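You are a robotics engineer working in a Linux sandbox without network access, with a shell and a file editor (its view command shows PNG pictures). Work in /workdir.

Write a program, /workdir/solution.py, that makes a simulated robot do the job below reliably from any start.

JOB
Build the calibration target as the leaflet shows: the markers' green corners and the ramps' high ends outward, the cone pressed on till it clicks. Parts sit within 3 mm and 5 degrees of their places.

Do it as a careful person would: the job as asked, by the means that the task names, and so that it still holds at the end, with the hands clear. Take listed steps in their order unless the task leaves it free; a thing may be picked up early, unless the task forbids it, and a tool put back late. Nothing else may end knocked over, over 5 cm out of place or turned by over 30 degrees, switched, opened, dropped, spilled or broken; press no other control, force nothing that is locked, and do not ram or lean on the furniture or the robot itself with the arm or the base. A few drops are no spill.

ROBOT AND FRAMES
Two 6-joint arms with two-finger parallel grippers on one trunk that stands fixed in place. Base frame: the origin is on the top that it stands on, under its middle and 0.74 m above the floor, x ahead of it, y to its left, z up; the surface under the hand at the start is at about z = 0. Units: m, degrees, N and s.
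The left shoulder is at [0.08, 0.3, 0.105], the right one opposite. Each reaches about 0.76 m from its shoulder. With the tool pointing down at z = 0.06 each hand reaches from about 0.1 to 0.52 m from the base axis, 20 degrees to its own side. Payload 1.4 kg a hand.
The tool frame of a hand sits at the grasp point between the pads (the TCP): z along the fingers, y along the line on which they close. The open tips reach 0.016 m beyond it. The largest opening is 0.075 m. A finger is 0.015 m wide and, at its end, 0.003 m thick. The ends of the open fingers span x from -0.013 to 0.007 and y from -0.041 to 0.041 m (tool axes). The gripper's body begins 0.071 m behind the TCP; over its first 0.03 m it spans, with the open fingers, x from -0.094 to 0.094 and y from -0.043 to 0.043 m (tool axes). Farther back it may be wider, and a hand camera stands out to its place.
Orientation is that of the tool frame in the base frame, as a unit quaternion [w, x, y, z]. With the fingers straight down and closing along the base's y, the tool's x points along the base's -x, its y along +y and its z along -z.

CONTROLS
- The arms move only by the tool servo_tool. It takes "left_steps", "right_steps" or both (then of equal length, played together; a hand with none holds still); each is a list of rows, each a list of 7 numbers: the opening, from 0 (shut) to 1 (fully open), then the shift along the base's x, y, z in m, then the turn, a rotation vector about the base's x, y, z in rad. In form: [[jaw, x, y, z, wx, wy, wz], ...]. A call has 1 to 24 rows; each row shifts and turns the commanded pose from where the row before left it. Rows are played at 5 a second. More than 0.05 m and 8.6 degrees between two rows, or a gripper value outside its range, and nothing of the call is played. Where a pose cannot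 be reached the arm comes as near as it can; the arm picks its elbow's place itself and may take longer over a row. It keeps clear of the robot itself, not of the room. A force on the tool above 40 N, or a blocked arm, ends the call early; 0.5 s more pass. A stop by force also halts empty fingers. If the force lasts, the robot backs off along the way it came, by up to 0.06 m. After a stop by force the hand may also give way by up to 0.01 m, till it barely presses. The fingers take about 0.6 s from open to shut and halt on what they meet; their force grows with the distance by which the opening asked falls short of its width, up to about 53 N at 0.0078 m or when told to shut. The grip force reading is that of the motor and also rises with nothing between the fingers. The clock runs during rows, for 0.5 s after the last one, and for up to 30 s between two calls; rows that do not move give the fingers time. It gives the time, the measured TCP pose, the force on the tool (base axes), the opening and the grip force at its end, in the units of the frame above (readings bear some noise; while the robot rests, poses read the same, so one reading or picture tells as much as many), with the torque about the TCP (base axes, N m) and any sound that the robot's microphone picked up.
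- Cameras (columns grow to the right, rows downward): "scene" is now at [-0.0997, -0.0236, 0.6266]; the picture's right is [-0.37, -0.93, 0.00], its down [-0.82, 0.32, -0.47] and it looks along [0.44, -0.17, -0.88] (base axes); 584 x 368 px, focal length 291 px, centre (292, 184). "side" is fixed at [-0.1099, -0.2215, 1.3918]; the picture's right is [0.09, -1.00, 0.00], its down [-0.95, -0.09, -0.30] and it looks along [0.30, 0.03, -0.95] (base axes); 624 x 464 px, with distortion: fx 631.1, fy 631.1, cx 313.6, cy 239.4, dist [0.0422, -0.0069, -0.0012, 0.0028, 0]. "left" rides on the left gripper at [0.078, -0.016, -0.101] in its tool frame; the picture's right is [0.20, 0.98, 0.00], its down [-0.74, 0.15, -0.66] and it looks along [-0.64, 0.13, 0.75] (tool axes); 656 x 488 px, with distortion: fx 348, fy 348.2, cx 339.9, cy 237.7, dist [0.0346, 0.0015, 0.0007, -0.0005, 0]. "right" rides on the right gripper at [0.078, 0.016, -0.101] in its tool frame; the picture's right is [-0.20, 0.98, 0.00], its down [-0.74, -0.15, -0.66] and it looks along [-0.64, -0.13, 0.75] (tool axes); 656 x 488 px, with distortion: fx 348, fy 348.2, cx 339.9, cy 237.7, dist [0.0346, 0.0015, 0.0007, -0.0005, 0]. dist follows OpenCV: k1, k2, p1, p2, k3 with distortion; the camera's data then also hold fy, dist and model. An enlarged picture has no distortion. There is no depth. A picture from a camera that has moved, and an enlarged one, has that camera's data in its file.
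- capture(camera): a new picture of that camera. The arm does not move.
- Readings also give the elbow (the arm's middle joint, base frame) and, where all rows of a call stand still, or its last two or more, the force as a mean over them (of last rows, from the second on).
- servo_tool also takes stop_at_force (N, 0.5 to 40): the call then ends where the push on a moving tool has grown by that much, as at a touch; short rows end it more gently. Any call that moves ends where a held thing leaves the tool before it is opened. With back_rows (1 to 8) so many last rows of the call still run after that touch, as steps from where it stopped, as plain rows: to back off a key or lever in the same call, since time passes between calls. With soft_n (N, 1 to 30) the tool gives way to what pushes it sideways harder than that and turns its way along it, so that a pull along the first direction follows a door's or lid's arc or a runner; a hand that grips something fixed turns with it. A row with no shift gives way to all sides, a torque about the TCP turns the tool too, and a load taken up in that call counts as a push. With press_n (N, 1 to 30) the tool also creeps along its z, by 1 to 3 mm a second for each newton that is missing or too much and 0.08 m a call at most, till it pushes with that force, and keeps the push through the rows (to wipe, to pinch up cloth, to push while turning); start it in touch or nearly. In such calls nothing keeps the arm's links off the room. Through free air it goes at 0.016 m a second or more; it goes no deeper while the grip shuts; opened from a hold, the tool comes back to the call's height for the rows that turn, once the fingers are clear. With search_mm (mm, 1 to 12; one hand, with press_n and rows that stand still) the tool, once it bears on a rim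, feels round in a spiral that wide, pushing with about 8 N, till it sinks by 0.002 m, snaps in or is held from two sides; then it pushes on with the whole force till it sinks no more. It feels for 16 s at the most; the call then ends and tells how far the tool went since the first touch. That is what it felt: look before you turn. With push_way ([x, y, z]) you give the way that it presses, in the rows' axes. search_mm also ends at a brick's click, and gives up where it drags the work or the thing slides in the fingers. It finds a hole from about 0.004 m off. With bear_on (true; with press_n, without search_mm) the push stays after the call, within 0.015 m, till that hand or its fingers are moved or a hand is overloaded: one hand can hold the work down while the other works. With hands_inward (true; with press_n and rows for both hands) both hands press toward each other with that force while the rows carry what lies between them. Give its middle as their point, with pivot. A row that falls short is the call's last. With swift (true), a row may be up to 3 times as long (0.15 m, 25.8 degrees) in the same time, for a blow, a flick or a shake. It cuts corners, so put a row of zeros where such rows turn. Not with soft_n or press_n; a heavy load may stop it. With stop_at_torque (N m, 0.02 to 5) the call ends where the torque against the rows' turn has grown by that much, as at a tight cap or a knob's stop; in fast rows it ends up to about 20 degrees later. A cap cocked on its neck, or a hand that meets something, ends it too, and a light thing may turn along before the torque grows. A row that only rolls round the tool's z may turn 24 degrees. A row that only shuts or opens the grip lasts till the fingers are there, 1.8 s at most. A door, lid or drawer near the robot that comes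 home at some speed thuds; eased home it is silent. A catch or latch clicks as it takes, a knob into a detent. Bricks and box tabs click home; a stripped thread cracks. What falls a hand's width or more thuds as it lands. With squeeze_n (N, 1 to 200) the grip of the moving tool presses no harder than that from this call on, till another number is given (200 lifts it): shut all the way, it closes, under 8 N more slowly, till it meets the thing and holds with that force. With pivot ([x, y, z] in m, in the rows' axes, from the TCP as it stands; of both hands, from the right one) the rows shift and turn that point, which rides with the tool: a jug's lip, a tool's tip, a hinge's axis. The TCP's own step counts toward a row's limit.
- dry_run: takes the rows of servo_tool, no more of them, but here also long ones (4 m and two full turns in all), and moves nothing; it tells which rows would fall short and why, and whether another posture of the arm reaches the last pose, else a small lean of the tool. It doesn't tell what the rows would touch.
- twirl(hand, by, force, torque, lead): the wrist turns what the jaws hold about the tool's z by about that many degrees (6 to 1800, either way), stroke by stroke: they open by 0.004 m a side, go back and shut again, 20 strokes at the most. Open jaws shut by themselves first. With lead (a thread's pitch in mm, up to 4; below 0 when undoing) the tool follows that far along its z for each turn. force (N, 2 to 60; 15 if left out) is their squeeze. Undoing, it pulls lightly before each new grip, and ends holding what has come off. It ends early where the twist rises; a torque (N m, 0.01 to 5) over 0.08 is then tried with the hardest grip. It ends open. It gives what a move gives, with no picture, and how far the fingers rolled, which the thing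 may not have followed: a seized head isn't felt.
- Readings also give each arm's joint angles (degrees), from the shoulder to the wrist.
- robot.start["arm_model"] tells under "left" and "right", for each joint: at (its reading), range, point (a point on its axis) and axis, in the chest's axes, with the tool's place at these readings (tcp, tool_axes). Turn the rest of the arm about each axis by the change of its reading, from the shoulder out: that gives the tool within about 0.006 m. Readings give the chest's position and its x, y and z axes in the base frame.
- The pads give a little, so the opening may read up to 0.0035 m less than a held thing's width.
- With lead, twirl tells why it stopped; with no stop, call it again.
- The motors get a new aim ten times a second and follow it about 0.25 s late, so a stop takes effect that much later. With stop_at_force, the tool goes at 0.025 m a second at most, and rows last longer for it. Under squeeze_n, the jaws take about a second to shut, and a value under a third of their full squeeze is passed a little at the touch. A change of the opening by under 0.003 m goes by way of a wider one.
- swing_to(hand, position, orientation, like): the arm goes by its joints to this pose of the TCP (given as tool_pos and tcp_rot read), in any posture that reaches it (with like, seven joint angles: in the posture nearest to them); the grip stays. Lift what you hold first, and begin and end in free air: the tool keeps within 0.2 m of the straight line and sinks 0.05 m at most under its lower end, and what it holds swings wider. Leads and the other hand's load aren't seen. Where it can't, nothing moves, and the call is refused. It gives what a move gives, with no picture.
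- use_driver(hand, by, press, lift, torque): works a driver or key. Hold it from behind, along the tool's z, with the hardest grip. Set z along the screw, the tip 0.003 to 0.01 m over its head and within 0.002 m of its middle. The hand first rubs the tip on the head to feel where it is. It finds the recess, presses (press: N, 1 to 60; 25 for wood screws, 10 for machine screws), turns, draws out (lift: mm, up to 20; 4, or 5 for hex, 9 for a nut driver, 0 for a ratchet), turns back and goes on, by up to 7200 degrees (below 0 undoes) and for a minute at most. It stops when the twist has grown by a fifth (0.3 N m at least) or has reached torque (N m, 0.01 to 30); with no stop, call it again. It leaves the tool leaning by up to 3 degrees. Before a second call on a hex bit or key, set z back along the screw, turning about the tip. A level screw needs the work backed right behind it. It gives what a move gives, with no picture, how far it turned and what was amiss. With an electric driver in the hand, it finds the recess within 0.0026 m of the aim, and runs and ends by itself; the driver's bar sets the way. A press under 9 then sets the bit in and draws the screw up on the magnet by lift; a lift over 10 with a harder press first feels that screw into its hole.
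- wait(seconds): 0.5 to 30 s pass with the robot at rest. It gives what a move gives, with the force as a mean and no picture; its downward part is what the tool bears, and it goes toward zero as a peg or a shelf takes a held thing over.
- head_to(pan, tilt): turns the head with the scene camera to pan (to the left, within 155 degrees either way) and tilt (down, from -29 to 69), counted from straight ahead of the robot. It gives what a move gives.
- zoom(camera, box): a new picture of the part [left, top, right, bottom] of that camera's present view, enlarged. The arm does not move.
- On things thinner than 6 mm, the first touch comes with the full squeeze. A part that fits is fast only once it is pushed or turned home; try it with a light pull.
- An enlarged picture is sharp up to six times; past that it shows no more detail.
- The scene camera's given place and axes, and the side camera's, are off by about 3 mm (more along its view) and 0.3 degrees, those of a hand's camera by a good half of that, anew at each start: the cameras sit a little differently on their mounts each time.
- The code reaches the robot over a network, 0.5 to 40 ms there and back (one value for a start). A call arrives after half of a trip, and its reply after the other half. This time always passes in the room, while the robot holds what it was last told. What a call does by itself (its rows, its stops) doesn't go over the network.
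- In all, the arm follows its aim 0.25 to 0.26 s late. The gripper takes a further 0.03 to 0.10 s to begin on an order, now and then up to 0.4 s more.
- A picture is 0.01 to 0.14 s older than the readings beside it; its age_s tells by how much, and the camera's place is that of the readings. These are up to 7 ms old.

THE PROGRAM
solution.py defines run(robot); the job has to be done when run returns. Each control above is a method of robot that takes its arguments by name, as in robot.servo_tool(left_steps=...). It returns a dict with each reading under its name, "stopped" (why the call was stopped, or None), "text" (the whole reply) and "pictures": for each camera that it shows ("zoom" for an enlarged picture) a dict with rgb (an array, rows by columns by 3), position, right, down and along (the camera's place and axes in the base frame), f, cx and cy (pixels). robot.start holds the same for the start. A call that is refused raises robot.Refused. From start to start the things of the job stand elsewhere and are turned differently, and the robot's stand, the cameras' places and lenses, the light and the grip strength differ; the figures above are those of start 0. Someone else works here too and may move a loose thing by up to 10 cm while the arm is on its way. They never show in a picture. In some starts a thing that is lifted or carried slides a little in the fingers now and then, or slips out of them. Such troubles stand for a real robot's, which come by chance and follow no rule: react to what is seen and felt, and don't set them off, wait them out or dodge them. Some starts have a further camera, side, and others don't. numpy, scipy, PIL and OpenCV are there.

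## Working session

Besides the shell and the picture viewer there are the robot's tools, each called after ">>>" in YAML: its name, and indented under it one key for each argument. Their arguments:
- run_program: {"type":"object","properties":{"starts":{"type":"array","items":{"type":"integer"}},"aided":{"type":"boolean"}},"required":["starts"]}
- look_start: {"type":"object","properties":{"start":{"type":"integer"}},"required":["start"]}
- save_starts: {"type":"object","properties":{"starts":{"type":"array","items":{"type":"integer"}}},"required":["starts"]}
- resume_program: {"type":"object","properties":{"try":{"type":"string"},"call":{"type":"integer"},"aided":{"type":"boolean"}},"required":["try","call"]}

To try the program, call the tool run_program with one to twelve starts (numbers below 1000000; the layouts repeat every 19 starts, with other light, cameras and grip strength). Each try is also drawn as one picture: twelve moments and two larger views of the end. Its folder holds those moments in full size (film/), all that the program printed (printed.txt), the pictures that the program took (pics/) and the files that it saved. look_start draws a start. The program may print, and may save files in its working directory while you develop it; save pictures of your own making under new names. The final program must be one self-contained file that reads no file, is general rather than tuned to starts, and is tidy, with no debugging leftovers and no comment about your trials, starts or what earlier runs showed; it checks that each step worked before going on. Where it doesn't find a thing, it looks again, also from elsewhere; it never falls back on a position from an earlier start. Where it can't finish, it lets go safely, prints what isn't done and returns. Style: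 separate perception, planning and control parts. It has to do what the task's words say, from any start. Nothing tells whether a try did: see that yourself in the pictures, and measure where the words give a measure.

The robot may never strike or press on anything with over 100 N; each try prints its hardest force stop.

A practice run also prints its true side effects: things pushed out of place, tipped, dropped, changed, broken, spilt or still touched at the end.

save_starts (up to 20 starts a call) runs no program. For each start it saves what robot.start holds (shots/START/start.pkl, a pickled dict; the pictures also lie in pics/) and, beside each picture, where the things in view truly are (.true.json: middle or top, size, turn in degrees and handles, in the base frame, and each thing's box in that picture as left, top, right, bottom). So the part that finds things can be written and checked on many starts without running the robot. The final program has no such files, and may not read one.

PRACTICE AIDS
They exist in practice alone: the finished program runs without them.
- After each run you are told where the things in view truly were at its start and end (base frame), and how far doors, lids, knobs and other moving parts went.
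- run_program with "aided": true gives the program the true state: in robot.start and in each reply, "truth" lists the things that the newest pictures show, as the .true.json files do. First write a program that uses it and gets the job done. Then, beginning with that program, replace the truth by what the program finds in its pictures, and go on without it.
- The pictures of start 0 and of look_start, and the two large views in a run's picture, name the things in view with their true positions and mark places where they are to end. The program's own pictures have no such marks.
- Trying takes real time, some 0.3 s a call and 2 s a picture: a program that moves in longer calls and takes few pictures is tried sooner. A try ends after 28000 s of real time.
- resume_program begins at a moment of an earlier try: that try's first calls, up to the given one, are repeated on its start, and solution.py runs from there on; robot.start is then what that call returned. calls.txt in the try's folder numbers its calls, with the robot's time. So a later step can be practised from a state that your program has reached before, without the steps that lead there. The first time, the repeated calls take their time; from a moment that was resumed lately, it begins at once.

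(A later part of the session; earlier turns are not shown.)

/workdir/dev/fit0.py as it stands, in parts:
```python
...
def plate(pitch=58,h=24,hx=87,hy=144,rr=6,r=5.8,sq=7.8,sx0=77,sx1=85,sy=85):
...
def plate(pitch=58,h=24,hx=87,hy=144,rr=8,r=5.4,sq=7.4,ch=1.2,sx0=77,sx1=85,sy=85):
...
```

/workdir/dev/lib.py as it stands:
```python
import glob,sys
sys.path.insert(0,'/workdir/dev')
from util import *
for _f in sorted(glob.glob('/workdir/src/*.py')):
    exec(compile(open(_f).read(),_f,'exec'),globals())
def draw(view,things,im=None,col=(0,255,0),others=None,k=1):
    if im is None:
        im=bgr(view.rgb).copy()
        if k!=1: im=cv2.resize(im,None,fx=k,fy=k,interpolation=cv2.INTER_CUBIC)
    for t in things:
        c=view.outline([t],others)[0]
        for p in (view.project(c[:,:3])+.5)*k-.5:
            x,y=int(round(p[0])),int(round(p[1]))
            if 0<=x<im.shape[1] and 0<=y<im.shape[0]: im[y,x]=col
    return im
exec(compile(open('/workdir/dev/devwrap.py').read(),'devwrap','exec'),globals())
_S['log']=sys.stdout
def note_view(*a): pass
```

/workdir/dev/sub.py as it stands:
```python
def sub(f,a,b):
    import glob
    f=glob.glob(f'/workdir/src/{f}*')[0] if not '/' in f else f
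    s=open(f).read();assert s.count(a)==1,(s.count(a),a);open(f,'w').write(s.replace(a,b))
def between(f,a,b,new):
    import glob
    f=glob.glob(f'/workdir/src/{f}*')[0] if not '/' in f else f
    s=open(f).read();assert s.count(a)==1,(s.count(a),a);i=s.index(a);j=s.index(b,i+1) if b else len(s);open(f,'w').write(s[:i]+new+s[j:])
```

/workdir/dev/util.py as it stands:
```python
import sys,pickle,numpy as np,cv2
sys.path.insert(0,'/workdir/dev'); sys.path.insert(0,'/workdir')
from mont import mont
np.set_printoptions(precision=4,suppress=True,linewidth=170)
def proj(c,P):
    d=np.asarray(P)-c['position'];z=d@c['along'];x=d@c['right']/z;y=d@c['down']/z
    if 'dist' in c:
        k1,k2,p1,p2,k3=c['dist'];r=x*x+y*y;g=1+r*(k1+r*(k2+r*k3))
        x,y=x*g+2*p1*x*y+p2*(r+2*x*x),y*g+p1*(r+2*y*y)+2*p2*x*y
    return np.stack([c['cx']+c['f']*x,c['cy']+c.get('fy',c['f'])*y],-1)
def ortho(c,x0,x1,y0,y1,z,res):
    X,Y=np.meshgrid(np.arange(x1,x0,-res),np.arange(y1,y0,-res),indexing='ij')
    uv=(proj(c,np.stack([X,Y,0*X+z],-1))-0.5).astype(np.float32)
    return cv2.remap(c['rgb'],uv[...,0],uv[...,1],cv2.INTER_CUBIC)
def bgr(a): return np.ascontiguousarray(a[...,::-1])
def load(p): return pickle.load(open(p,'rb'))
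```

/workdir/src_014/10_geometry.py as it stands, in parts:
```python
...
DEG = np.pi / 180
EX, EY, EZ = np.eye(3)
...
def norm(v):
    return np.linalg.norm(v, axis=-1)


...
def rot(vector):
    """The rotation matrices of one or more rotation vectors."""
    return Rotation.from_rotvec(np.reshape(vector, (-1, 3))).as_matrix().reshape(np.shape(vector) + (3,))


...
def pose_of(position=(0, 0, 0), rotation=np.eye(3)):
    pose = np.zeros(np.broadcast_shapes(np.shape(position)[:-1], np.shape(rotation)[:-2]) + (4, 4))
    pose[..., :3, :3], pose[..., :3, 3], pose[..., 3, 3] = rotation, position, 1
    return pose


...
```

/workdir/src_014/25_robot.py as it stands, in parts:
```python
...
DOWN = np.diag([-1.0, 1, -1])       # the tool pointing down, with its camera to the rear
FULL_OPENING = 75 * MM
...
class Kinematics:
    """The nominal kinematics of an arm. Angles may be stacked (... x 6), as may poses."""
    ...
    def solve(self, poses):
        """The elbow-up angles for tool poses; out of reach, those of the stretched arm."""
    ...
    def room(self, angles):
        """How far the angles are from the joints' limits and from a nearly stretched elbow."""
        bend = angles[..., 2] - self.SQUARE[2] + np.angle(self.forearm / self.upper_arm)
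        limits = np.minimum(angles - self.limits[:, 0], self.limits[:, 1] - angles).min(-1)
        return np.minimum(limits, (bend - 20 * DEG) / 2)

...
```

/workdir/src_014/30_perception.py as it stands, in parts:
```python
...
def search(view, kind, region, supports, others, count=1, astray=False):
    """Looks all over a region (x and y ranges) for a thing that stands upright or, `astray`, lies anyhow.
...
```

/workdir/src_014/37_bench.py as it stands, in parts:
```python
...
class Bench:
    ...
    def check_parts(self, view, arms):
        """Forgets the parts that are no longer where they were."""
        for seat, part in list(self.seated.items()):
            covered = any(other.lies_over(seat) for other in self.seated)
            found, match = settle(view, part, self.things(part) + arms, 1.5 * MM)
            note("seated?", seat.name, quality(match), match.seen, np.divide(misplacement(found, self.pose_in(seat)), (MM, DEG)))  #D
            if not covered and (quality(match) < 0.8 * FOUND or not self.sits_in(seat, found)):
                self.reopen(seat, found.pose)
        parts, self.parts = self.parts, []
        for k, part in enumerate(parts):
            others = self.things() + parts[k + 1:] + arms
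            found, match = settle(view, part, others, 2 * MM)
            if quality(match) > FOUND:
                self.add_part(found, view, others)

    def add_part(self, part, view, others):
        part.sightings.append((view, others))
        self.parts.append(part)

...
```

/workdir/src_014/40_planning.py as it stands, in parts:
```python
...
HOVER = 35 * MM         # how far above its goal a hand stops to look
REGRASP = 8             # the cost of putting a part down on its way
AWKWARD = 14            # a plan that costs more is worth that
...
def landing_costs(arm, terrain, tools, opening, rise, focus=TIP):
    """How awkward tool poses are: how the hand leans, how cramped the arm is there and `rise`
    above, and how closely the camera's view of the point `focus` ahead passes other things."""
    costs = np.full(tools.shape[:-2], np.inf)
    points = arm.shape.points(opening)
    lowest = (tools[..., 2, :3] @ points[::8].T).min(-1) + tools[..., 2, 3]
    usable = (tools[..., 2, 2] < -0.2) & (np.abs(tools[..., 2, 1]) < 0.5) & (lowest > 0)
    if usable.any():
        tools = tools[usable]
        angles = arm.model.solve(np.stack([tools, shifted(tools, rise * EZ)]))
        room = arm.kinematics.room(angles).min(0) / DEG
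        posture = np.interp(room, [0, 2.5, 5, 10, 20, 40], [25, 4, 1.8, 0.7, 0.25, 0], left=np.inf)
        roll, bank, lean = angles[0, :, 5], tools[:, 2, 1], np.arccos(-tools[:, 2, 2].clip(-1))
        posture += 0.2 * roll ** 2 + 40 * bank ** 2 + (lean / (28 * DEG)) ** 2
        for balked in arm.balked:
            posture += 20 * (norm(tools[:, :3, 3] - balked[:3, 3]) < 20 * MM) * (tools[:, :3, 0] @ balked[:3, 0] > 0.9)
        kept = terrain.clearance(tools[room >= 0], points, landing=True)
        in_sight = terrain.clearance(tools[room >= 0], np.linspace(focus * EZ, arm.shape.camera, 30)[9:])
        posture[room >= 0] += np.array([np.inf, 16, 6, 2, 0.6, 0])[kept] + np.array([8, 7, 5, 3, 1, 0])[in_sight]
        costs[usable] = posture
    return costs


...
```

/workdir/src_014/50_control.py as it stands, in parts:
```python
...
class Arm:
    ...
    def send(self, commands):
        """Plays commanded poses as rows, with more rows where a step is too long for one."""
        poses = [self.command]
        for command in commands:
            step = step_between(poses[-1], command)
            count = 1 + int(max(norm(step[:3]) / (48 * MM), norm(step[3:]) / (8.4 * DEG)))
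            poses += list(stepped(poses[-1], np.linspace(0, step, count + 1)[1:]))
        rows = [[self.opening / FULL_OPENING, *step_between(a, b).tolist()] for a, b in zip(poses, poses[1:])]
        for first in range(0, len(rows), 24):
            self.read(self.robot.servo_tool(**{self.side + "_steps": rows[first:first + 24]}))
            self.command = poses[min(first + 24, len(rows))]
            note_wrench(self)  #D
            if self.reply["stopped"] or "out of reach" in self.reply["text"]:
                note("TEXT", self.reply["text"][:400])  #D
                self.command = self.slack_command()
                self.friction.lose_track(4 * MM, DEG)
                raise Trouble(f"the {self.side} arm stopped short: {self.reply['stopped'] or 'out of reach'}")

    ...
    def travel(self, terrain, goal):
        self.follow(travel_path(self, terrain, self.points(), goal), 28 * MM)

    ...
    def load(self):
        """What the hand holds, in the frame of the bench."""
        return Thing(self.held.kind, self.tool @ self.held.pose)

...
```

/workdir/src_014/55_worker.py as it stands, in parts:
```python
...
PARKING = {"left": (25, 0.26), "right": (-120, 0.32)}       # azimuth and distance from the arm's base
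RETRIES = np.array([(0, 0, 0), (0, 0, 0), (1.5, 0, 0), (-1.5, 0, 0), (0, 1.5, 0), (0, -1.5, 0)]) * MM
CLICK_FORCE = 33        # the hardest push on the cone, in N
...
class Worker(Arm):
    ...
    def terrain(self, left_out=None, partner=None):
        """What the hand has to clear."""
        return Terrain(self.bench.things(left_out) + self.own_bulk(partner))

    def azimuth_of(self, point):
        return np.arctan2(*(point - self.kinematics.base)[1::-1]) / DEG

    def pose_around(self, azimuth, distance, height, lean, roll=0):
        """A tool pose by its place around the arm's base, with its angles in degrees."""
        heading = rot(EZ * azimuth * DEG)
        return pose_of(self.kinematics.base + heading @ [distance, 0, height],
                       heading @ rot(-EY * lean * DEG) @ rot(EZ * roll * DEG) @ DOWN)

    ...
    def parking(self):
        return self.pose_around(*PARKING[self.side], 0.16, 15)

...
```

```bash
cd /workdir && python3 - <<'EOF'
import sys; sys.path.insert(0,'dev')
from sub import *
sub('55','''RETRIES =''','''WAITING = {"left": (0, 0.26), "right": (-85, 0.28)}         # the same with a load, which stays over the table
RETRIES =''')
sub('55','''self.pose_around(*PARKING[self.side], 0.16, 15)''','''self.pose_around(*(WAITING if self.held else PARKING)[self.side], 0.16, 15)''')
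sub('37','''                self.add_part(found, view, others)

''','''                self.add_part(found, view, others)
            elif match.seen < 0.6 and (part.confirmed or not part.astray):
                self.parts.append(part)

''')
sub('37','''"""Forgets the parts that are no longer where they were."""''','''"""Forgets the parts that are no longer where they were, unless their place is hidden."""''')
sub('40','''        for balked in arm.balked:
''','''        posture += 30 * (norm((tools[:, :3, 3] - arm.partner.kinematics.base)[:, :2]) < BERTH)
        for balked in arm.balked:
''')
sub('40','''REGRASP = 8 ''','''BERTH = 0.17            # how far a hand should stay from the other arm's base
REGRASP = 8 ''')
sub('50','''self.reply["text"][:400]''','''self.reply["text"][-200:]''')
EOF
cat dev/h_drop.py; cat dev/drops.py; grep -B3 -A3 WIDER runs/014*/log.txt | grep "see\|WIDER" | cut -c1-200
```

```text
# ---- practice harness: lets go of parts on their way, to exercise the recovery
_H = dict(done=set(), p=0.5, skipped=[])
REPEATS = 3
_travel0 = Arm.travel
def _travel(self, terrain, goal):
    seat = self.bench.open_seats()[0] if self.held else None
    if seat and seat not in _H['done']:
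        _H['done'].add(seat)
        if _H['rng'].random() < {'cone': 1, 'spindle': .7, 'corner marker': .8, 'ramp block': .8}.get(seat.kind.name, .3): _H['drop'] = self; note('DROP', seat.name)
    _travel0(self, terrain, goal)
Arm.travel = _travel
class _Dropper:
    def __init__(s, r): s.r = r
    def __getattr__(s, n): return getattr(s.r, n)
    def servo_tool(s, **k):
        arm = _H.pop('drop', None)
        if not arm: return s.r.servo_tool(**k)
        key, rows = next(iter(k.items())); i = int(_H['rng'].integers(0, max(1, len(rows) - 3)))
        s.r.servo_tool(**{key: rows[:i] + [[min(1, (arm.width + 0.012) / 0.075), *r[1:]] for r in rows[i:i + 3]]})
        return {**s.r.servo_tool(**{key: [[0] * 7] * 4}), 'stopped': 'practice drop'}
def _run(robot):
    _H['rng'] = np.random.default_rng(int(_time.time() * 1e3) % 100000 + _os.getpid())
    job = Job(_Dropper(robot)); _print = print
    globals()['print'] = lambda *a: None
    for _ in range(4):
        job.run()
        seats = job.bench.open_seats()
        if not seats: break
        note('GAVEUP', seats[0].name); _H['skipped'].append(seats[0].name)
        lost = [s for s in seats if s is seats[0] or s.lies_over(seats[0])]
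        for s in lost:
            PART_KINDS.remove(s.kind)
            for step in STEPS:
                if s in step: step.remove(s)
        for p in [p for p in job.bench.parts if p.astray or (p.kind in [s.kind for s in lost] and p.kind not in PART_KINDS)]:
            job.bench.parts.remove(p); job.bench.junk = getattr(job.bench, 'junk', []) + [Thing(Kind('junk', p.kind.solids), p.pose)]
    globals()['print'] = _print
    print('skipped', _H['skipped'])
_things0 = Bench.things
Bench.things = lambda self, *out: _things0(self, *out) + getattr(self, 'junk', [])
import sys,glob,re,itertools
for run in sorted(glob.glob(f'/workdir/runs/{sys.argv[1]}*')):
    print('==',run.split('/')[-1]);cur=None;seat=None
    def flush(res):
        global cur
        if cur: print(' ',cur[0],'|',' '.join(f"{k}x{n}" if n>1 else k for k,n in ((k,len(list(g))) for k,g in itertools.groupby(cur[1:])))[:int(sys.argv[2]) if len(sys.argv)>2 else 260],'=>',res)
        cur=None
    for l in open(run+'/log.txt'):
        w=l.split()
        if len(w)<3: continue
        if w[2]=='DROP': flush('OK');cur=[w[0]+' '+' '.join(w[3:5])]
        elif w[2]=='PLAN':
            s=re.search(r'PLAN (.*) (left|right) cost (\S+)',l)
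            if s[1]!=seat: flush('OK')
            seat=s[1]
            if cur: cur.append(f"P{s[2][0]}{float(s[3]):.0f}")
        elif w[2]=='GAVEUP':
            cur=cur or [w[0]+' (no drop) '+' '.join(w[3:5])];flush('FAIL '+w[0])
        elif w[2]=='SETBACK':
            cur=cur or [w[0]+' (no drop) '+str(seat)]
            for k,v in (('practice',''),('no grasp','nograsp'),('not where','gone'),('is in sight','unseen'),('get round','round'),('missed','missed'),('not seen in','inhand?'),('aside','aside'),('does not go','nogo'),('free path','nopath'),('slipped','slipped'),('left the tool','left'),('gets near','far'),('reach','reach'),('',l[-40:].strip())):
                if k in l:
                    if v: cur.append(v+(f"@{w[0]}" if v not in('nograsp','unseen','far') else ''))
                    break
        elif w[2]=='END': flush('OK');print(' ',l.strip())
runs/014_start50/log.txt-44 85s   see spindle 1 step [-0.03 0.00 0.05 0.01 0.01 -0.00] sd0 1.40 sd [0.26 0.07 0.37 0.14 0.26 0.49] e0.79 c1.00 s0.70
runs/014_start50/log.txt-45 85s   see base plate 1 step [-0.38 0.63 -0.05 0.04 0.05 0.10] sd0 0.3 sd [0.14 0.16 0.14 0.06 0.09 0.06] e0.47 c1.00 s0.41
runs/014_start50/log.txt:45 85s WIDER
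runs/014_start50/log.txt-45 85s   see base plate 1 step [-0.59 1.52 -0.17 -0.02 0.04 0.22] sd0 8.70 sd [0.15 0.19 0.15 0.09 0.13 0.09] e0.93 c1.00 s0.40
runs/014_start51/log.txt-155 235s   see cone 1 step [-0.17 0.05 0.17 0.05 0.65 -0.04] sd0 2.90 sd [0.16 0.07 0.21 0.61 1.14 0.83] e0.77 c1.00 s0.84
runs/014_start51/log.txt-156 235s   see base plate 1 step [-0.61 -0.38 13.48 -1.50 -0.68 0.20] sd0 6.10 sd [0.24 0.81 0.38 0.21 0.25 0.16] e0.25 c1.00 s0.42
runs/014_start51/log.txt:156 235s WIDER
runs/014_start51/log.txt-156 235s   see base plate 1 step [-0.81 -6.74 14.89 -2.36 -0.20 0.41] sd0 10.70 sd [0.18 0.20 0.18 0.12 0.14 0.13] e0.74 c1.00 s0.43
runs/014_start51/log.txt-158 238s   see cone 1 step [0.08 -0.02 -0.08 -0.00 -0.46 0.00] sd0 1.40 sd [0.15 0.06 0.20 0.34 0.97 0.43] e0.76 c1.00 s0.84
runs/014_start52/log.txt-99 166s   see medium step disc 1 step [-0.01 0.00 0.01 0.04 0.01 -0.03] sd0 1.40 sd [0.14 0.07 0.22 0.31 0.12 0.42] e0.63 c1.00 s0.86
runs/014_start52/log.txt-100 166s   see base plate 1 step [-0.33 0.12 -0.19 -0.02 -0.02 -0.01] sd0 0.5 sd [0.17 0.25 0.23 0.11 0.13 0.11] e0.18 c1.00 s0.38
runs/014_start52/log.txt:100 166s WIDER
runs/014_start52/log.txt-100 166s   see base plate 1 step [-0.65 1.14 -2.28 0.27 0.10 0.01] sd0 8.80 sd [0.21 0.19 0.19 0.12 0.14 0.14] e0.87 c1.00 s0.38
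runs/014_start55/log.txt-516 776s   see base plate 3 step [-0.28 0.33 -0.24 0.28 0.31 -0.07] sd0 2.50 sd [0.38 0.12 0.43 0.09 0.13 0.09] e0.90 c1.00 s0.22
runs/014_start55/log.txt-517 776s   see base plate 3 step [0.88 0.96 -0.02 0.00 -0.00 -0.11] sd0 1.00 sd [0.45 0.14 0.41 0.09 0.13 0.10] e0.27 c1.00 s0.23
runs/014_start55/log.txt:517 776s WIDER
runs/014_start55/log.txt-517 776s   see base plate 3 step [1.23 0.60 1.52 0.39 -0.14 -0.07] sd0 9.10 sd [0.39 0.12 0.43 0.09 0.15 0.09] e0.88 c1.00 s0.23
runs/014_start55/log.txt-517 776s   see ramp block 1 step [-0.26 -0.03 0.44 0.66 0.86 0.41] sd0 5.20 sd [0.38 0.30 0.61 0.67 0.79 0.72] e0.85 c1.00 s1.00
```

```bash
cd /workdir && cat > dev/an16.py <<'EOF'
import re,glob,sys,numpy as np
for f in sorted(glob.glob('runs/01[34]_*/log.txt')):
    side=None
    for l in open(f):
        if ' PLAN ' in l: side=re.search(r'(left|right) cost',l)[1]
        m=re.match(r'(\d+) \d+s\s+see (.+?) (\d+) step \[(.*?)\] sd0 (\S+) sd .* e(\S+) c(\S+) s(\S+)',l)
        if m and side and int(m[3])<10 and float(m[6])>0.5:
            s=np.array(m[4].split(),float)
            if np.linalg.norm(s[:3])>7.5: print(f.split('/')[1][-7:],m[1],side,m[2],s[:3],m[5])
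EOF
python3 dev/an16.py; cat > dev/t_r.py <<'EOF'
import sys;sys.path.insert(0,'/workdir/dev')
from lib import *
L=load('runs/014_start51/log.pkl');st=L['start']
k=Kinematics(st['arm_model']['left'],st['chest position'])
for r in (.44,.47,.5):
  for lean in (30,35,40):
    heading = rot(EZ * -68 * DEG)
    print(r,lean,[round(float(k.room(k.solve(pose_of(k.base + heading @ [r, 0, z],heading @ rot(-EY * lean * DEG) @ DOWN)))/DEG)) for z in (.13,.15,.17,.19)])
EOF
python3 dev/t_r.py
```

```text
start38 153 left cone [ 7.27 -0.34 -1.96] 9.30
start39 177 left base plate [ 1.54 -5.96  7.42] 6.90
start42 57 right spindle [ 5.08  0.44 24.8 ] 8.70
start42 129 right post tray [-7.86  0.97 -0.5 ] 3.40
start42 168 left base plate [12.74 -2.38  4.16] 6.80
start44 191 left cone [-1.04  8.24 -0.98] 8.40
start44 201 left base plate [ 9.37 -6.41  3.61] 7.50
start45 169 left base plate [ 3.2  -4.79  7.34] 6.80
start46 191 left cone [ 1.85 -7.92 -7.03] 9.10
start46 312 left base plate [ 0.78 -8.47  0.91] 2.60
start47 183 left base plate [-1.03 -3.22  9.35] 5.50
start48 153 left cone [-7.34  3.77 -6.6 ] 8.20
start48 162 left base plate [ 6.62 -8.96  5.14] 8.10
start48 466 left post tray [-0.19  5.99 -4.82] 4.10
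start49 155 left base plate [ 2.51 -3.38 11.18] 5.20
start50 174 left base plate [ 1.57 -6.35  5.66] 7.00
start51 156 left base plate [-0.81 -6.74 14.89] 10.70
start54 111 left base plate [ 6.77 -2.19  6.2 ] 3.80
start55 157 left base plate [ 4.91 -2.45  6.1 ] 6.60
start56 152 left cone [ 4.74 -4.53 -4.32] 5.10
start57 124 left base plate [ 0.93 -2.73  7.5 ] 6.00
start58 171 left base plate [ 3.7  -6.77  8.02] 7.10
0.44 30 [25, 22, 20, 16]
0.44 35 [29, 26, 24, 21]
0.44 40 [32, 30, 28, 25]
0.47 30 [20, 17, 14, 10]
0.47 35 [24, 22, 19, 16]
0.47 40 [28, 26, 23, 21]
0.5 30 [14, 10, 6, 0]
0.5 35 [19, 16, 13, 9]
0.5 40 [23, 21, 18, 15]
```

```bash
cd /workdir && python3 - <<'EOF'
import sys; sys.path.insert(0,'dev')
from sub import *
between('55','''        """Learns the arm's errors from a few looks at the nearest large fixture."""''','''            self.travel(self.terrain(), self.pose_around(self.azimuth_of(target''','''        """Learns the arm's errors from a few looks at the nearest large fixture, and at the plate."""
        bench = self.bench
        near = min(bench.supports, key=lambda thing: norm(thing.centre - self.kinematics.base) - thing.kind.radius)
        looks = [(near, 0, 0.25, 0.18, 10, 0), (near, -20, 0.3, 0.15, 5, 50), (near, 15, 0.3, 0.15, 5, -50)]
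        if near is not bench.plate:
            looks.append((bench.plate, 0, 0.45, 0.16, 30, 0))
        self.opening, finger_fits = FULL_OPENING, []
        for target, turn, *place in looks:
''')
EOF
sed -n '/def calibrate/,/self.calibrated = True/p' src/55_worker.py; python3 dev/build.py dev/h_drop.py
```

```text
    def calibrate(self):
        """Learns the arm's errors from a few looks at the nearest large fixture, and at the plate."""
        bench = self.bench
        near = min(bench.supports, key=lambda thing: norm(thing.centre - self.kinematics.base) - thing.kind.radius)
        looks = [(near, 0, 0.25, 0.18, 10, 0), (near, -20, 0.3, 0.15, 5, 50), (near, 15, 0.3, 0.15, 5, -50)]
        if near is not bench.plate:
            looks.append((bench.plate, 0, 0.45, 0.16, 30, 0))
        self.opening, finger_fits = FULL_OPENING, []
        for target, turn, *place in looks:
            self.travel(self.terrain(), self.pose_around(self.azimuth_of(target.centre) + turn, *place))
            view = self.look()
            for _ in range(2 if turn == 0 else 1):
                self.sight(view, [target] + bench.things(target, *bench.easels), bench.easels)
            finger_fits.append(self.find_fingers())
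        self.model.fingers = max(finger_fits, key=lambda fit: fit[0])[1]
        self.calibrated = True
2273 lines
```

>>> run_program:
  starts: [1,5,11,13]
  aided: true

```text
start 1: the program ran to its end; ended at 2192 s after 1165 calls; force stops 0; side effects: none; picture: runs/015_start1/film.png
truly, at the start (base frame, m): medium ball post middle [0.282, 0.143, 0.044], turned -90.0 degrees; short ball post middle [0.222, 0.027, 0.034], turned -90.0 degrees; short ball post middle [0.222, 0.143, 0.034], turned -90.0 degrees; tall ball post middle [0.282, 0.027, 0.054], turned -90.0 degrees; medium ball post middle [0.222, 0.085, 0.044], turned -90.0 degrees; tall ball post middle [0.282, 0.085, 0.054], turned -90.0 degrees; corner marker middle [0.226, -0.425, 0.02], turned -90.0 degrees; corner marker middle [0.226, -0.495, 0.02], turned 0.0 degrees; corner marker middle [0.298, -0.425, 0.02], turned 0.0 degrees; corner marker middle [0.298, -0.565, 0.02], turned 180.0 degrees; ramp block middle [0.226, -0.565, 0.029], turned -90.0 degrees; ramp block middle [0.298, -0.495, 0.029], turned 0.0 degrees; steel spindle middle [0.365, 0.015, 0.038], turned -90.0 degrees; large step disc middle [0.402, -0.494, 0.006], turned -90.0 degrees; medium step disc middle [0.425, 0.109, 0.006], turned -115.0 degrees; small step disc middle [0.389, -0.338, 0.006], turned -53.0 degrees
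truly, at the end (base frame, m): medium ball post middle [0.227, -0.142, 0.052], turned -119.0 degrees; short ball post middle [0.227, -0.258, 0.042], turned 150.0 degrees; short ball post middle [0.227, -0.2, 0.042], turned -49.0 degrees; tall ball post middle [0.343, -0.258, 0.062], turned -150.0 degrees; medium ball post middle [0.343, -0.2, 0.052], turned 180.0 degrees; tall ball post middle [0.343, -0.142, 0.062], turned -80.0 degrees; corner marker middle [0.137, -0.528, 0.013], turned -66.0 degrees; corner marker middle [0.343, -0.084, 0.028], turned -180.0 degrees; corner marker middle [0.343, -0.316, 0.028], turned 90.0 degrees; corner marker middle [0.227, -0.316, 0.028], turned 0.0 degrees; ramp block middle [0.285, -0.084, 0.037], turned -90.0 degrees; ramp block middle [0.285, -0.316, 0.037], turned 90.0 degrees; steel spindle middle [0.285, -0.2, 0.046], turned -1.0 degrees; large step disc middle [0.286, -0.2, 0.036], turned -29.0 degrees; medium step disc middle [0.286, -0.2, 0.048], turned -143.0 degrees; small step disc middle [0.285, -0.2, 0.06], turned 9.0 degrees
skipped ['corner marker at row -1, column 2']

start 5: the program ran to its end; ended at 2051 s after 1101 calls; force stops 0; side effects: none; picture: runs/015_start5/film.png
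truly, at the start (base frame, m): medium ball post middle [0.282, 0.143, 0.044], turned -90.0 degrees; short ball post middle [0.222, 0.027, 0.034], turned -90.0 degrees; short ball post middle [0.222, 0.143, 0.034], turned -90.0 degrees; tall ball post middle [0.282, 0.027, 0.054], turned -90.0 degrees; medium ball post middle [0.222, 0.085, 0.044], turned -90.0 degrees; tall ball post middle [0.282, 0.085, 0.054], turned -90.0 degrees; corner marker middle [0.226, -0.425, 0.02], turned -90.0 degrees; corner marker middle [0.226, -0.495, 0.02], turned 0.0 degrees; corner marker middle [0.298, -0.425, 0.02], turned 0.0 degrees; corner marker middle [0.298, -0.565, 0.02], turned 180.0 degrees; ramp block middle [0.226, -0.565, 0.029], turned -90.0 degrees; ramp block middle [0.298, -0.495, 0.029], turned 0.0 degrees; steel spindle middle [0.365, 0.015, 0.038], turned -90.0 degrees; large step disc middle [0.458, -0.506, 0.006], turned -94.0 degrees; medium step disc middle [0.435, -0.031, 0.006], turned -80.0 degrees; small step disc middle [0.397, -0.338, 0.006], turned -70.0 degrees
truly, at the end (base frame, m): medium ball post middle [0.227, -0.142, 0.052], turned -135.0 degrees; short ball post middle [0.227, -0.2, 0.042], turned -150.0 degrees; short ball post middle [0.227, -0.258, 0.042], turned 60.0 degrees; tall ball post middle [0.343, -0.258, 0.062], turned -165.0 degrees; medium ball post middle [0.343, -0.2, 0.052], turned -166.0 degrees; tall ball post middle [0.343, -0.142, 0.062], turned -120.0 degrees; corner marker middle [0.227, -0.316, 0.028], turned 0.0 degrees; corner marker middle [0.343, -0.084, 0.028], turned 180.0 degrees; corner marker middle [0.343, -0.316, 0.028], turned 90.0 degrees; corner marker middle [0.227, -0.084, 0.028], turned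 -90.0 degrees; ramp block middle [0.285, -0.084, 0.037], turned -90.0 degrees; ramp block middle [0.285, -0.316, 0.037], turned 90.0 degrees; steel spindle middle [0.285, -0.2, 0.046], turned -105.0 degrees; large step disc middle [0.285, -0.2, 0.036], turned -28.0 degrees; medium step disc middle [0.285, -0.2, 0.048], turned -49.0 degrees; small step disc middle [0.285, -0.2, 0.06], turned -40.0 degrees
skipped []

start 11: the program did not end by itself; ended at 1416 s after 795 calls; force stops 0; side effects: none; picture: runs/015_start11/film.png
truly, at the start (base frame, m): medium ball post middle [0.282, 0.143, 0.044], turned -90.0 degrees; short ball post middle [0.222, 0.027, 0.034], turned -90.0 degrees; short ball post middle [0.222, 0.143, 0.034], turned -90.0 degrees; tall ball post middle [0.282, 0.027, 0.054], turned -90.0 degrees; medium ball post middle [0.222, 0.085, 0.044], turned -90.0 degrees; tall ball post middle [0.282, 0.085, 0.054], turned -90.0 degrees; corner marker middle [0.226, -0.425, 0.02], turned -90.0 degrees; corner marker middle [0.226, -0.495, 0.02], turned 0.0 degrees; corner marker middle [0.298, -0.425, 0.02], turned 0.0 degrees; corner marker middle [0.298, -0.565, 0.02], turned 180.0 degrees; ramp block middle [0.226, -0.565, 0.029], turned -90.0 degrees; ramp block middle [0.298, -0.495, 0.029], turned 0.0 degrees; steel spindle middle [0.365, 0.015, 0.038], turned -90.0 degrees; large step disc middle [0.382, -0.526, 0.006], turned -80.0 degrees; medium step disc middle [0.454, -0.013, 0.006], turned -123.0 degrees; small step disc middle [0.394, -0.394, 0.006], turned -69.0 degrees
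truly, at the end (base frame, m): medium ball post middle [0.227, -0.142, 0.052], turned 5.0 degrees; short ball post middle [0.227, -0.2, 0.042], turned 112.0 degrees; short ball post middle [0.227, -0.258, 0.042], turned 46.0 degrees; tall ball post middle [0.343, -0.258, 0.062], turned 60.0 degrees; medium ball post middle [0.343, -0.2, 0.052], turned 174.0 degrees; tall ball post middle [0.343, -0.142, 0.062], turned -121.0 degrees; corner marker middle [0.226, -0.425, 0.02], turned -90.0 degrees; corner marker middle [0.357, -0.491, 0.013], turned -88.0 degrees; corner marker middle [0.298, -0.425, 0.02], turned 0.0 degrees; corner marker middle [0.298, -0.565, 0.02], turned 180.0 degrees; ramp block middle [0.226, -0.565, 0.029], turned -90.0 degrees; ramp block middle [0.298, -0.495, 0.029], turned 0.0 degrees; steel spindle middle [0.285, -0.2, 0.046], turned 15.0 degrees; large step disc middle [0.285, -0.2, 0.036], turned -40.0 degrees; medium step disc middle [0.285, -0.2, 0.048], turned -38.0 degrees; small step disc middle [0.285, -0.2, 0.06], turned -9.0 degrees

start 13: the program ran to its end; ended at 2201 s after 1128 calls; force stops 0; side effects: none; picture: runs/015_start13/film.png
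truly, at the start (base frame, m): medium ball post middle [0.282, 0.143, 0.044], turned -90.0 degrees; short ball post middle [0.222, 0.027, 0.034], turned -90.0 degrees; short ball post middle [0.222, 0.143, 0.034], turned -90.0 degrees; tall ball post middle [0.282, 0.027, 0.054], turned -90.0 degrees; medium ball post middle [0.222, 0.085, 0.044], turned -90.0 degrees; tall ball post middle [0.282, 0.085, 0.054], turned -90.0 degrees; corner marker middle [0.226, -0.425, 0.02], turned -90.0 degrees; corner marker middle [0.226, -0.495, 0.02], turned 0.0 degrees; corner marker middle [0.298, -0.425, 0.02], turned 0.0 degrees; corner marker middle [0.298, -0.565, 0.02], turned 180.0 degrees; ramp block middle [0.226, -0.565, 0.029], turned -90.0 degrees; ramp block middle [0.298, -0.495, 0.029], turned 0.0 degrees; steel spindle middle [0.365, 0.015, 0.038], turned -90.0 degrees; large step disc middle [0.409, -0.51, 0.006], turned -106.0 degrees; medium step disc middle [0.358, 0.099, 0.006], turned -73.0 degrees; small step disc middle [0.374, -0.433, 0.006], turned -93.0 degrees
truly, at the end (base frame, m): medium ball post middle [0.227, -0.142, 0.052], turned -146.0 degrees; short ball post middle [0.227, -0.258, 0.042], turned -90.0 degrees; short ball post middle [0.227, -0.2, 0.042], turned -165.0 degrees; tall ball post middle [0.343, -0.258, 0.062], turned -14.0 degrees; medium ball post middle [0.343, -0.2, 0.052], turned 180.0 degrees; tall ball post middle [0.343, -0.142, 0.062], turned -120.0 degrees; corner marker middle [0.227, -0.316, 0.028], turned 0.0 degrees; corner marker middle [0.343, -0.084, 0.028], turned 180.0 degrees; corner marker middle [0.343, -0.316, 0.028], turned 90.0 degrees; corner marker middle [0.227, -0.084, 0.028], turned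 -90.0 degrees; ramp block middle [0.285, -0.084, 0.037], turned -90.0 degrees; ramp block middle [0.285, -0.316, 0.037], turned 90.0 degrees; steel spindle middle [0.285, -0.2, 0.046], turned -58.0 degrees; large step disc middle [0.285, -0.2, 0.036], turned -45.0 degrees; medium step disc middle [0.285, -0.2, 0.048], turned 18.0 degrees; small step disc middle [0.285, -0.2, 0.06], turned -17.0 degrees
skipped []
```

```bash
cd /workdir; python3 dev/drops.py 015; ls runs/015_start11 | grep -v "^s0\|^v0"; cat runs/015_start11/printed.txt | tail -5; tail -4 runs/015_start11/calls.txt; tail -8 runs/015_start11/log.txt | cut -c1-250; free -m; cat /sys/fs/cgroup/memory.events /sys/fs/cgroup/memory.peak /sys/fs/cgroup/memory.max 2>/dev/null; dmesg 2>/dev/null | tail -5; df -h /workdir | tail -1
```

```text
== 015_start1
  35 spindle at | Pr10 => OK
  195 cone at | Pl6 => OK
  335 red ball | Pr33 left@370 Pr9 => OK
  437 yellow ball | Pr22 Pr11 => OK
  607 corner marker | Pr14 Pl2 => OK
  723 corner marker | Pr85 Pl18 gone@752 gone@768 gone@784 => FAIL 787
  807 ramp block | Pr39 Pr26 Pr1 => OK
  977 corner marker | Pr15 Pr22 missed@1007 Pr1 => OK
  1059 ramp block | Pr14 Pr3 => OK
  1165 2191s END real 3992 cpu 1159
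== 015_start11
  35 spindle at | Pr13 => OK
  93 large step | gone@114 gone@132 Pr0 => OK
  186 medium step | Pr5 => OK
  285 cone at | Pr8 => OK
  345 red ball | Pr11 => OK
  476 blue ball | Pr18 => OK
  591 yellow ball | Pr1 => OK
  656 blue ball | Pr18 nopath@688 => OK
== 015_start13
  35 spindle at | Pr5 => OK
  96 large step | Pr1 => OK
  233 cone at | Pr21 Pr7 => OK
  326 red ball | Pr9 => OK
  487 blue ball | gone@506 Pl9 => OK
  561 corner marker | Pr14 Pr3 => OK
  649 (no drop) corner marker at row -1, column 2 | slipped@649 left@650 Pr2 => OK
  676 corner marker | Pr77 aside@712 Pr55 Pr33 inhand?@779 Pl27 Pl16 Pl6 => OK
  899 ramp block | Pr12 Pr1 => OK
  981 corner marker | Pr6 => OK
  1039 corner marker | Pr1 => OK
  1128 2200s END real 3992 cpu 1179
== 015_start5
  57 (no drop) large step disc at row 0, column 0 | gone@57 Pr2 => OK
  118 medium step | Pr2 => OK
  201 cone at | Pr11 => OK
  431 corner marker | Pr43 Pl13 Pl3 => OK
  595 corner marker | Pr35 Pr2 => OK
  693 ramp block | Pr41 Pr25 Pr1 => OK
  821 corner marker | Pr12 Pr2 => OK
  916 corner marker | Pr78 Pr1 => OK
  1038 ramp block | Pr3 => OK
  1101 2050s END real 3705 cpu 1047
calls.txt
film
film.png
log.txt
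pics
printed.txt
solution.py
792 1415.5 s zoom
793 1415.5 s zoom
794 1415.6 s zoom
795 1415.7 s zoom
782 1407s   see block tray 1 step [-0.17 -0.01 -0.37 -0.04 -0.03 0.01] sd0 1.90 sd [0.89 1.39 0.57 0.22 0.27 0.27] e0.46 c1.00 s0.07
782 1407s   see corner marker 1 step [-0.06 0.16 -0.02 0.01 0.00 0.72] sd0 2.70 sd [1.52 0.28 0.55 0.23 0.27 1.19] e0.37 c1.00 s0.16
782 1407s SETBACK the corner marker is not where it was 
783 1408s path height 0.0657 detour 0
783 1408s tightness 0
784 1414s     move 476.50 err [-0.43 0.71 -0.01 0.71 0.24 0.26] dq [0.17 0.38 -0.48 0.59 0.53 -0.23] -+-+++
795 1415s search leaflet [[[0.4605 -0.2966 0.] 0.78] [[0.4682 -0.4048 0.] 0.4787]]
795 1415s seated? spindle at row 0, column 0 0. 0. [0. 0.]
               total        used        free      shared  buff/cache   available
Mem:            3984         397        3260          13         586        3587
Swap:              0           0           0
/dev/vda        252G   14G   68G  17% /
```

```bash
cd /workdir && cat dev/t_plan.py | head -50; echo ------; cat dev/t_seq.py | head -50; ls dev
```

```text
import sys,time;sys.path.insert(0,'/workdir/dev')
from lib import *
import lib
class R: Refused=KeyError
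def setup(st):
    r=R();r.start=load(f'/workdir/shots/{st%19}/start.pkl');L=load(f'/workdir/runs/005_start{st}/log.pkl')
    job=Job(r);b=job.bench
    b.camera.turn_to=lambda p:None;b.camera.overview=lambda:View(L['whole']);b.camera.look=lambda p,d:b.camera.corrected(L['mos'])
    for a in job.arms: park(a)
    b.survey([a.body() for a in job.arms]);return job
def park(a): a.angles=a.model.solve(a.pose_around(*PARKING[a.side],0.16,15))
def leg(job):
    b=job.bench;seats=b.open_seats()
    t0=time.time();p=job.choose(seats);note_plan(p,seats[0]);t1=time.time();a=p.arm;park(a.partner)
    a.width=a.opening=p.opening
    path=travel_path(a,a.terrain(),a.points(),shifted(p.part.pose@p.grasp,HOVER*EZ));a.angles=path[-1]
    b.parts.remove(p.part);a.held=Thing(p.part.kind,inverse(p.grasp));a.width=p.opening-2*GAP;a.opening=0
    def set_down(goal,depth):
        a.angles=travel_path(a,a.terrain(),a.points(),shifted(goal@p.grasp,(depth+15*MM)*EZ))[-1];b.hear('snap')
    a.check_seat=b.tick_off
    def release(goal):
        a.held=None;b.parts.append(Thing(p.part.kind,goal,True));return b.parts[-1]
    a.set_down,a.release=set_down,release
    job.landings=0
    job.deliver(a,seats[0]);print('times',round(t1-t0,1),round(time.time()-t1,1))
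if __name__=='__main__':
    job=setup(int(sys.argv[1]))
    if len(sys.argv)>2:
        job.parts_of(CONE)[0].pose=pose_of([.53,.2,0])
    while job.bench.open_seats(): leg(job)
------
# replay head search + identify sequences offline: python3 t_seq.py RUNGLOB [kind regex]
import sys,time;sys.path.insert(0,'/workdir/dev')
from t_id import *
lib._S['log']=open('/dev/null','w')
def tr(L,t,truth):
    if t.kind is CONE: return f"up{t.pose[2,2]:.1f}{'L'*t.leaning}"
    xs=[x for x in truth if NAME[t.kind.name.split()[0]] in x['name']]
    if not xs: return '?'
    x=min(xs,key=lambda x:err(L,t,x)[0]);e=err(L,t,x);a=e[1] if t.kind not in DISCS else min(e[1],180-e[1])
    if t.kind.symmetry and abs(t.pose[2,0])<.9: a=max(a,abs((np.arctan2(-t.pose[1,0],-t.pose[0,0])/DEG-x['yaw']+180)%360-180))
    return ('ok' if e[0]<9 and a<10 else f"BAD({e[0]:.0f},{a:.0f})")+'L'*t.leaning
for run in sorted(glob.glob(f'/workdir/runs/{sys.argv[1]}')):
    L=load(run+'/log.pkl');F=picfiles(run);S=L['surveys'];first=sv(run,S[0]);log=open(run+'/log.txt').read().splitlines()
    for i,s in enumerate(S[1:-1],1):
        if not os.path.exists(f"{run}/v{s['n']:04d}_survey.jpg"): continue
        why=[l for l in log if ' SETBACK ' in l and int(l.split()[0])<s['n']]
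        if not why or not('practice' in why[-1] or 'cone is not' in why[-1]) or s['n']-int(why[-1].split()[0])>25: continue
        m=[re.search(r'search (.*) False',l) for l in log if l.startswith(f"{s['n']} ") and ' False [' in l]
        kind=KINDS[m[0][1]]
        if len(sys.argv)>2 and not re.search(sys.argv[2],kind.name): continue
        th=unpack(s['things']);sup=[t for t in th if t.kind in [PLATE]+TRAYS]
        ins=[l for l in log if l.startswith(f"{s['n']} ") and ' INSPECT ' in l];c=None
        if ins:
            c=np.array([float(x) for x in re.search(r'\[([^\]]*)\]',ins[0])[1].split()]);th=[t for t in th if norm(t.centre-c)>1e-3]
        arms=[Kinematics(L['start']['arm_model'][a],L['start']['chest position']).body([w for w in L['wrench'] if w['side']==a and w['n']<=s['n']][-1]['motors']) for a in ('left','right')]
        oth=[t for t in th if t not in sup]+arms;v=sv(run,s);v.compare(first);t0=time.time()
        f=search(v,kind,WORK_AREA,sup,oth)
        if not f or credit(*f[0])<FOUND: f=search(v,kind,WIDE_AREA,sup,oth,1,True)
        out=[run[-8:],s['n'],kind.name]
        if not f: print(*out,'nothing');continue
        part=f[0][0];part.astray=True;part.sightings=[(v,sup+oth)];out+=[f"H {tr(L,part,s['truth'])} {credit(*f[0]):.2f} {time.time()-t0:.0f}s"]
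        end=min([int(l.split()[0]) for l in log if (' closed ' in l or 'SETBACK' in l) and int(l.split()[0])>s['n']]+[9999])
        for s2 in [x for x in S[i+1:] if x['n']<end and os.path.exists(f"{run}/v{x['n']:04d}_identify.jpg")][:int(os.environ.get('N',2))]:
            if c is None or norm(c-part.centre)>.04: break
            d=[d for d in L['views'] if d['n']==s2['n']+1 and d['things'][0][0]==kind.name][0];v2=viewof(d,F);o2=[o for o in unpack(d['others']) if o.kind not in [PLATE]+TRAYS]
            finds=[part]+[t for t,_ in search(v2,kind,[(m-.03,m+.03) for m in part.centre[:2]],sup,o2,astray=True)[:7]]
            part.sightings=part.sightings[-3:]+[(v2,sup+o2)];sc=[corroboration(t,part.sightings) for t in finds]
            t=finds[np.argmax(sc)] if max(sc)>.015+sc[0] else part;part.pose,part.leaning=t.pose,t.leaning
            rival=max([x for x,u in zip(sc,finds) if not lies_at(u,t.pose,.012,20*DEG)]+[0])
            out+=[f"| {tr(L,part,s2['truth'])} {max(sc):.2f}/{rival:.2f}"]
        print(*out,f"{time.time()-t0:.0f}s",flush=True)
an1.py
an10.py
an11.py
an12.py
an13.pkl
an13.py
an14.py
an15.py
an16.py
an2.py
an3.py
an4.py
an5.py
an6.py
an7.py
an8.py
an9.py
b_cone.py
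b_parts.py
b_plate.py
base0.py
build.py
bundle.py
devwrap.py
drops.py
explore3.py
fit0.py
h_drop.py
idm.py
kin0.py
lib.py
mont.py
ov.py
sol_008.py
sub.py
t_aside.py
t_astray.py
t_bw.py
t_fix.py
t_id.py
t_kin.py
t_lie.py
t_mask.py
t_path.py
t_pinch.py
t_plan.py
t_q.py
t_r.py
t_search.py
t_seq.py
t_sp.py
t_wide.py
unused.py
util.py
x_fric.py
```

```bash
cd /workdir && ls -d runs/005*; sed -i 's/job=setup(3)/job=setup(int(glob.glob("\/workdir\/runs\/005*")[0].split("start")[1]))/' dev/t_mem.py; python3 dev/t_mem.py
```

```text
runs/005_start21
runs/005_start22
runs/005_start25
runs/005_start26
runs/005_start27
runs/005_start29
runs/005_start31
runs/005_start32
runs/005_start33
runs/005_start37
libs                                     rss 79 anon 37 peak 79 0.5
import                                   rss 90 anon 47 peak 109 1.0
survey                                   rss 251 anon 201 peak 251 35.2
[1532  897]
choose                                   rss 252 anon 201 peak 252 35.5
path                                     rss 252 anon 201 peak 252 35.6
relay corner marker at row 1, column 2   rss 252 anon 201 peak 252 44.7
relay ramp block at row 0, column 2      rss 252 anon 201 peak 252 52.5
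relay red ball post at row 1, column -1  rss 252 anon 201 peak 252 53.7
first                                    rss 266 anon 214 peak 266 53.8
[1555  982]Traceback (most recent call last):
  File "/workdir/dev/t_mem.py", line 18, in <module>
    if os.path.exists(f"{run}/v{s['n']:04d}_survey.jpg") and s['n']>700:
       ^^
NameError: name 'os' is not defined. Did you mean: 's'? Or did you forget to import 'os'?
```

```bash
cd /workdir && sed -i 's/^import sys,time,re;/import sys,time,re,os;/' dev/t_mem.py; python3 dev/t_mem.py | tail -7
```

```text
first                                    rss 266 anon 214 peak 266 58.4
[1555  982]
view                                     rss 273 anon 221 peak 284 58.5
compare                                  rss 256 anon 204 peak 326 58.8
edges                                    rss 393 anon 340 peak 393 58.9
search                                   rss 398 anon 346 peak 402 83.7
search                                   rss 397 anon 345 peak 398 83.9
```

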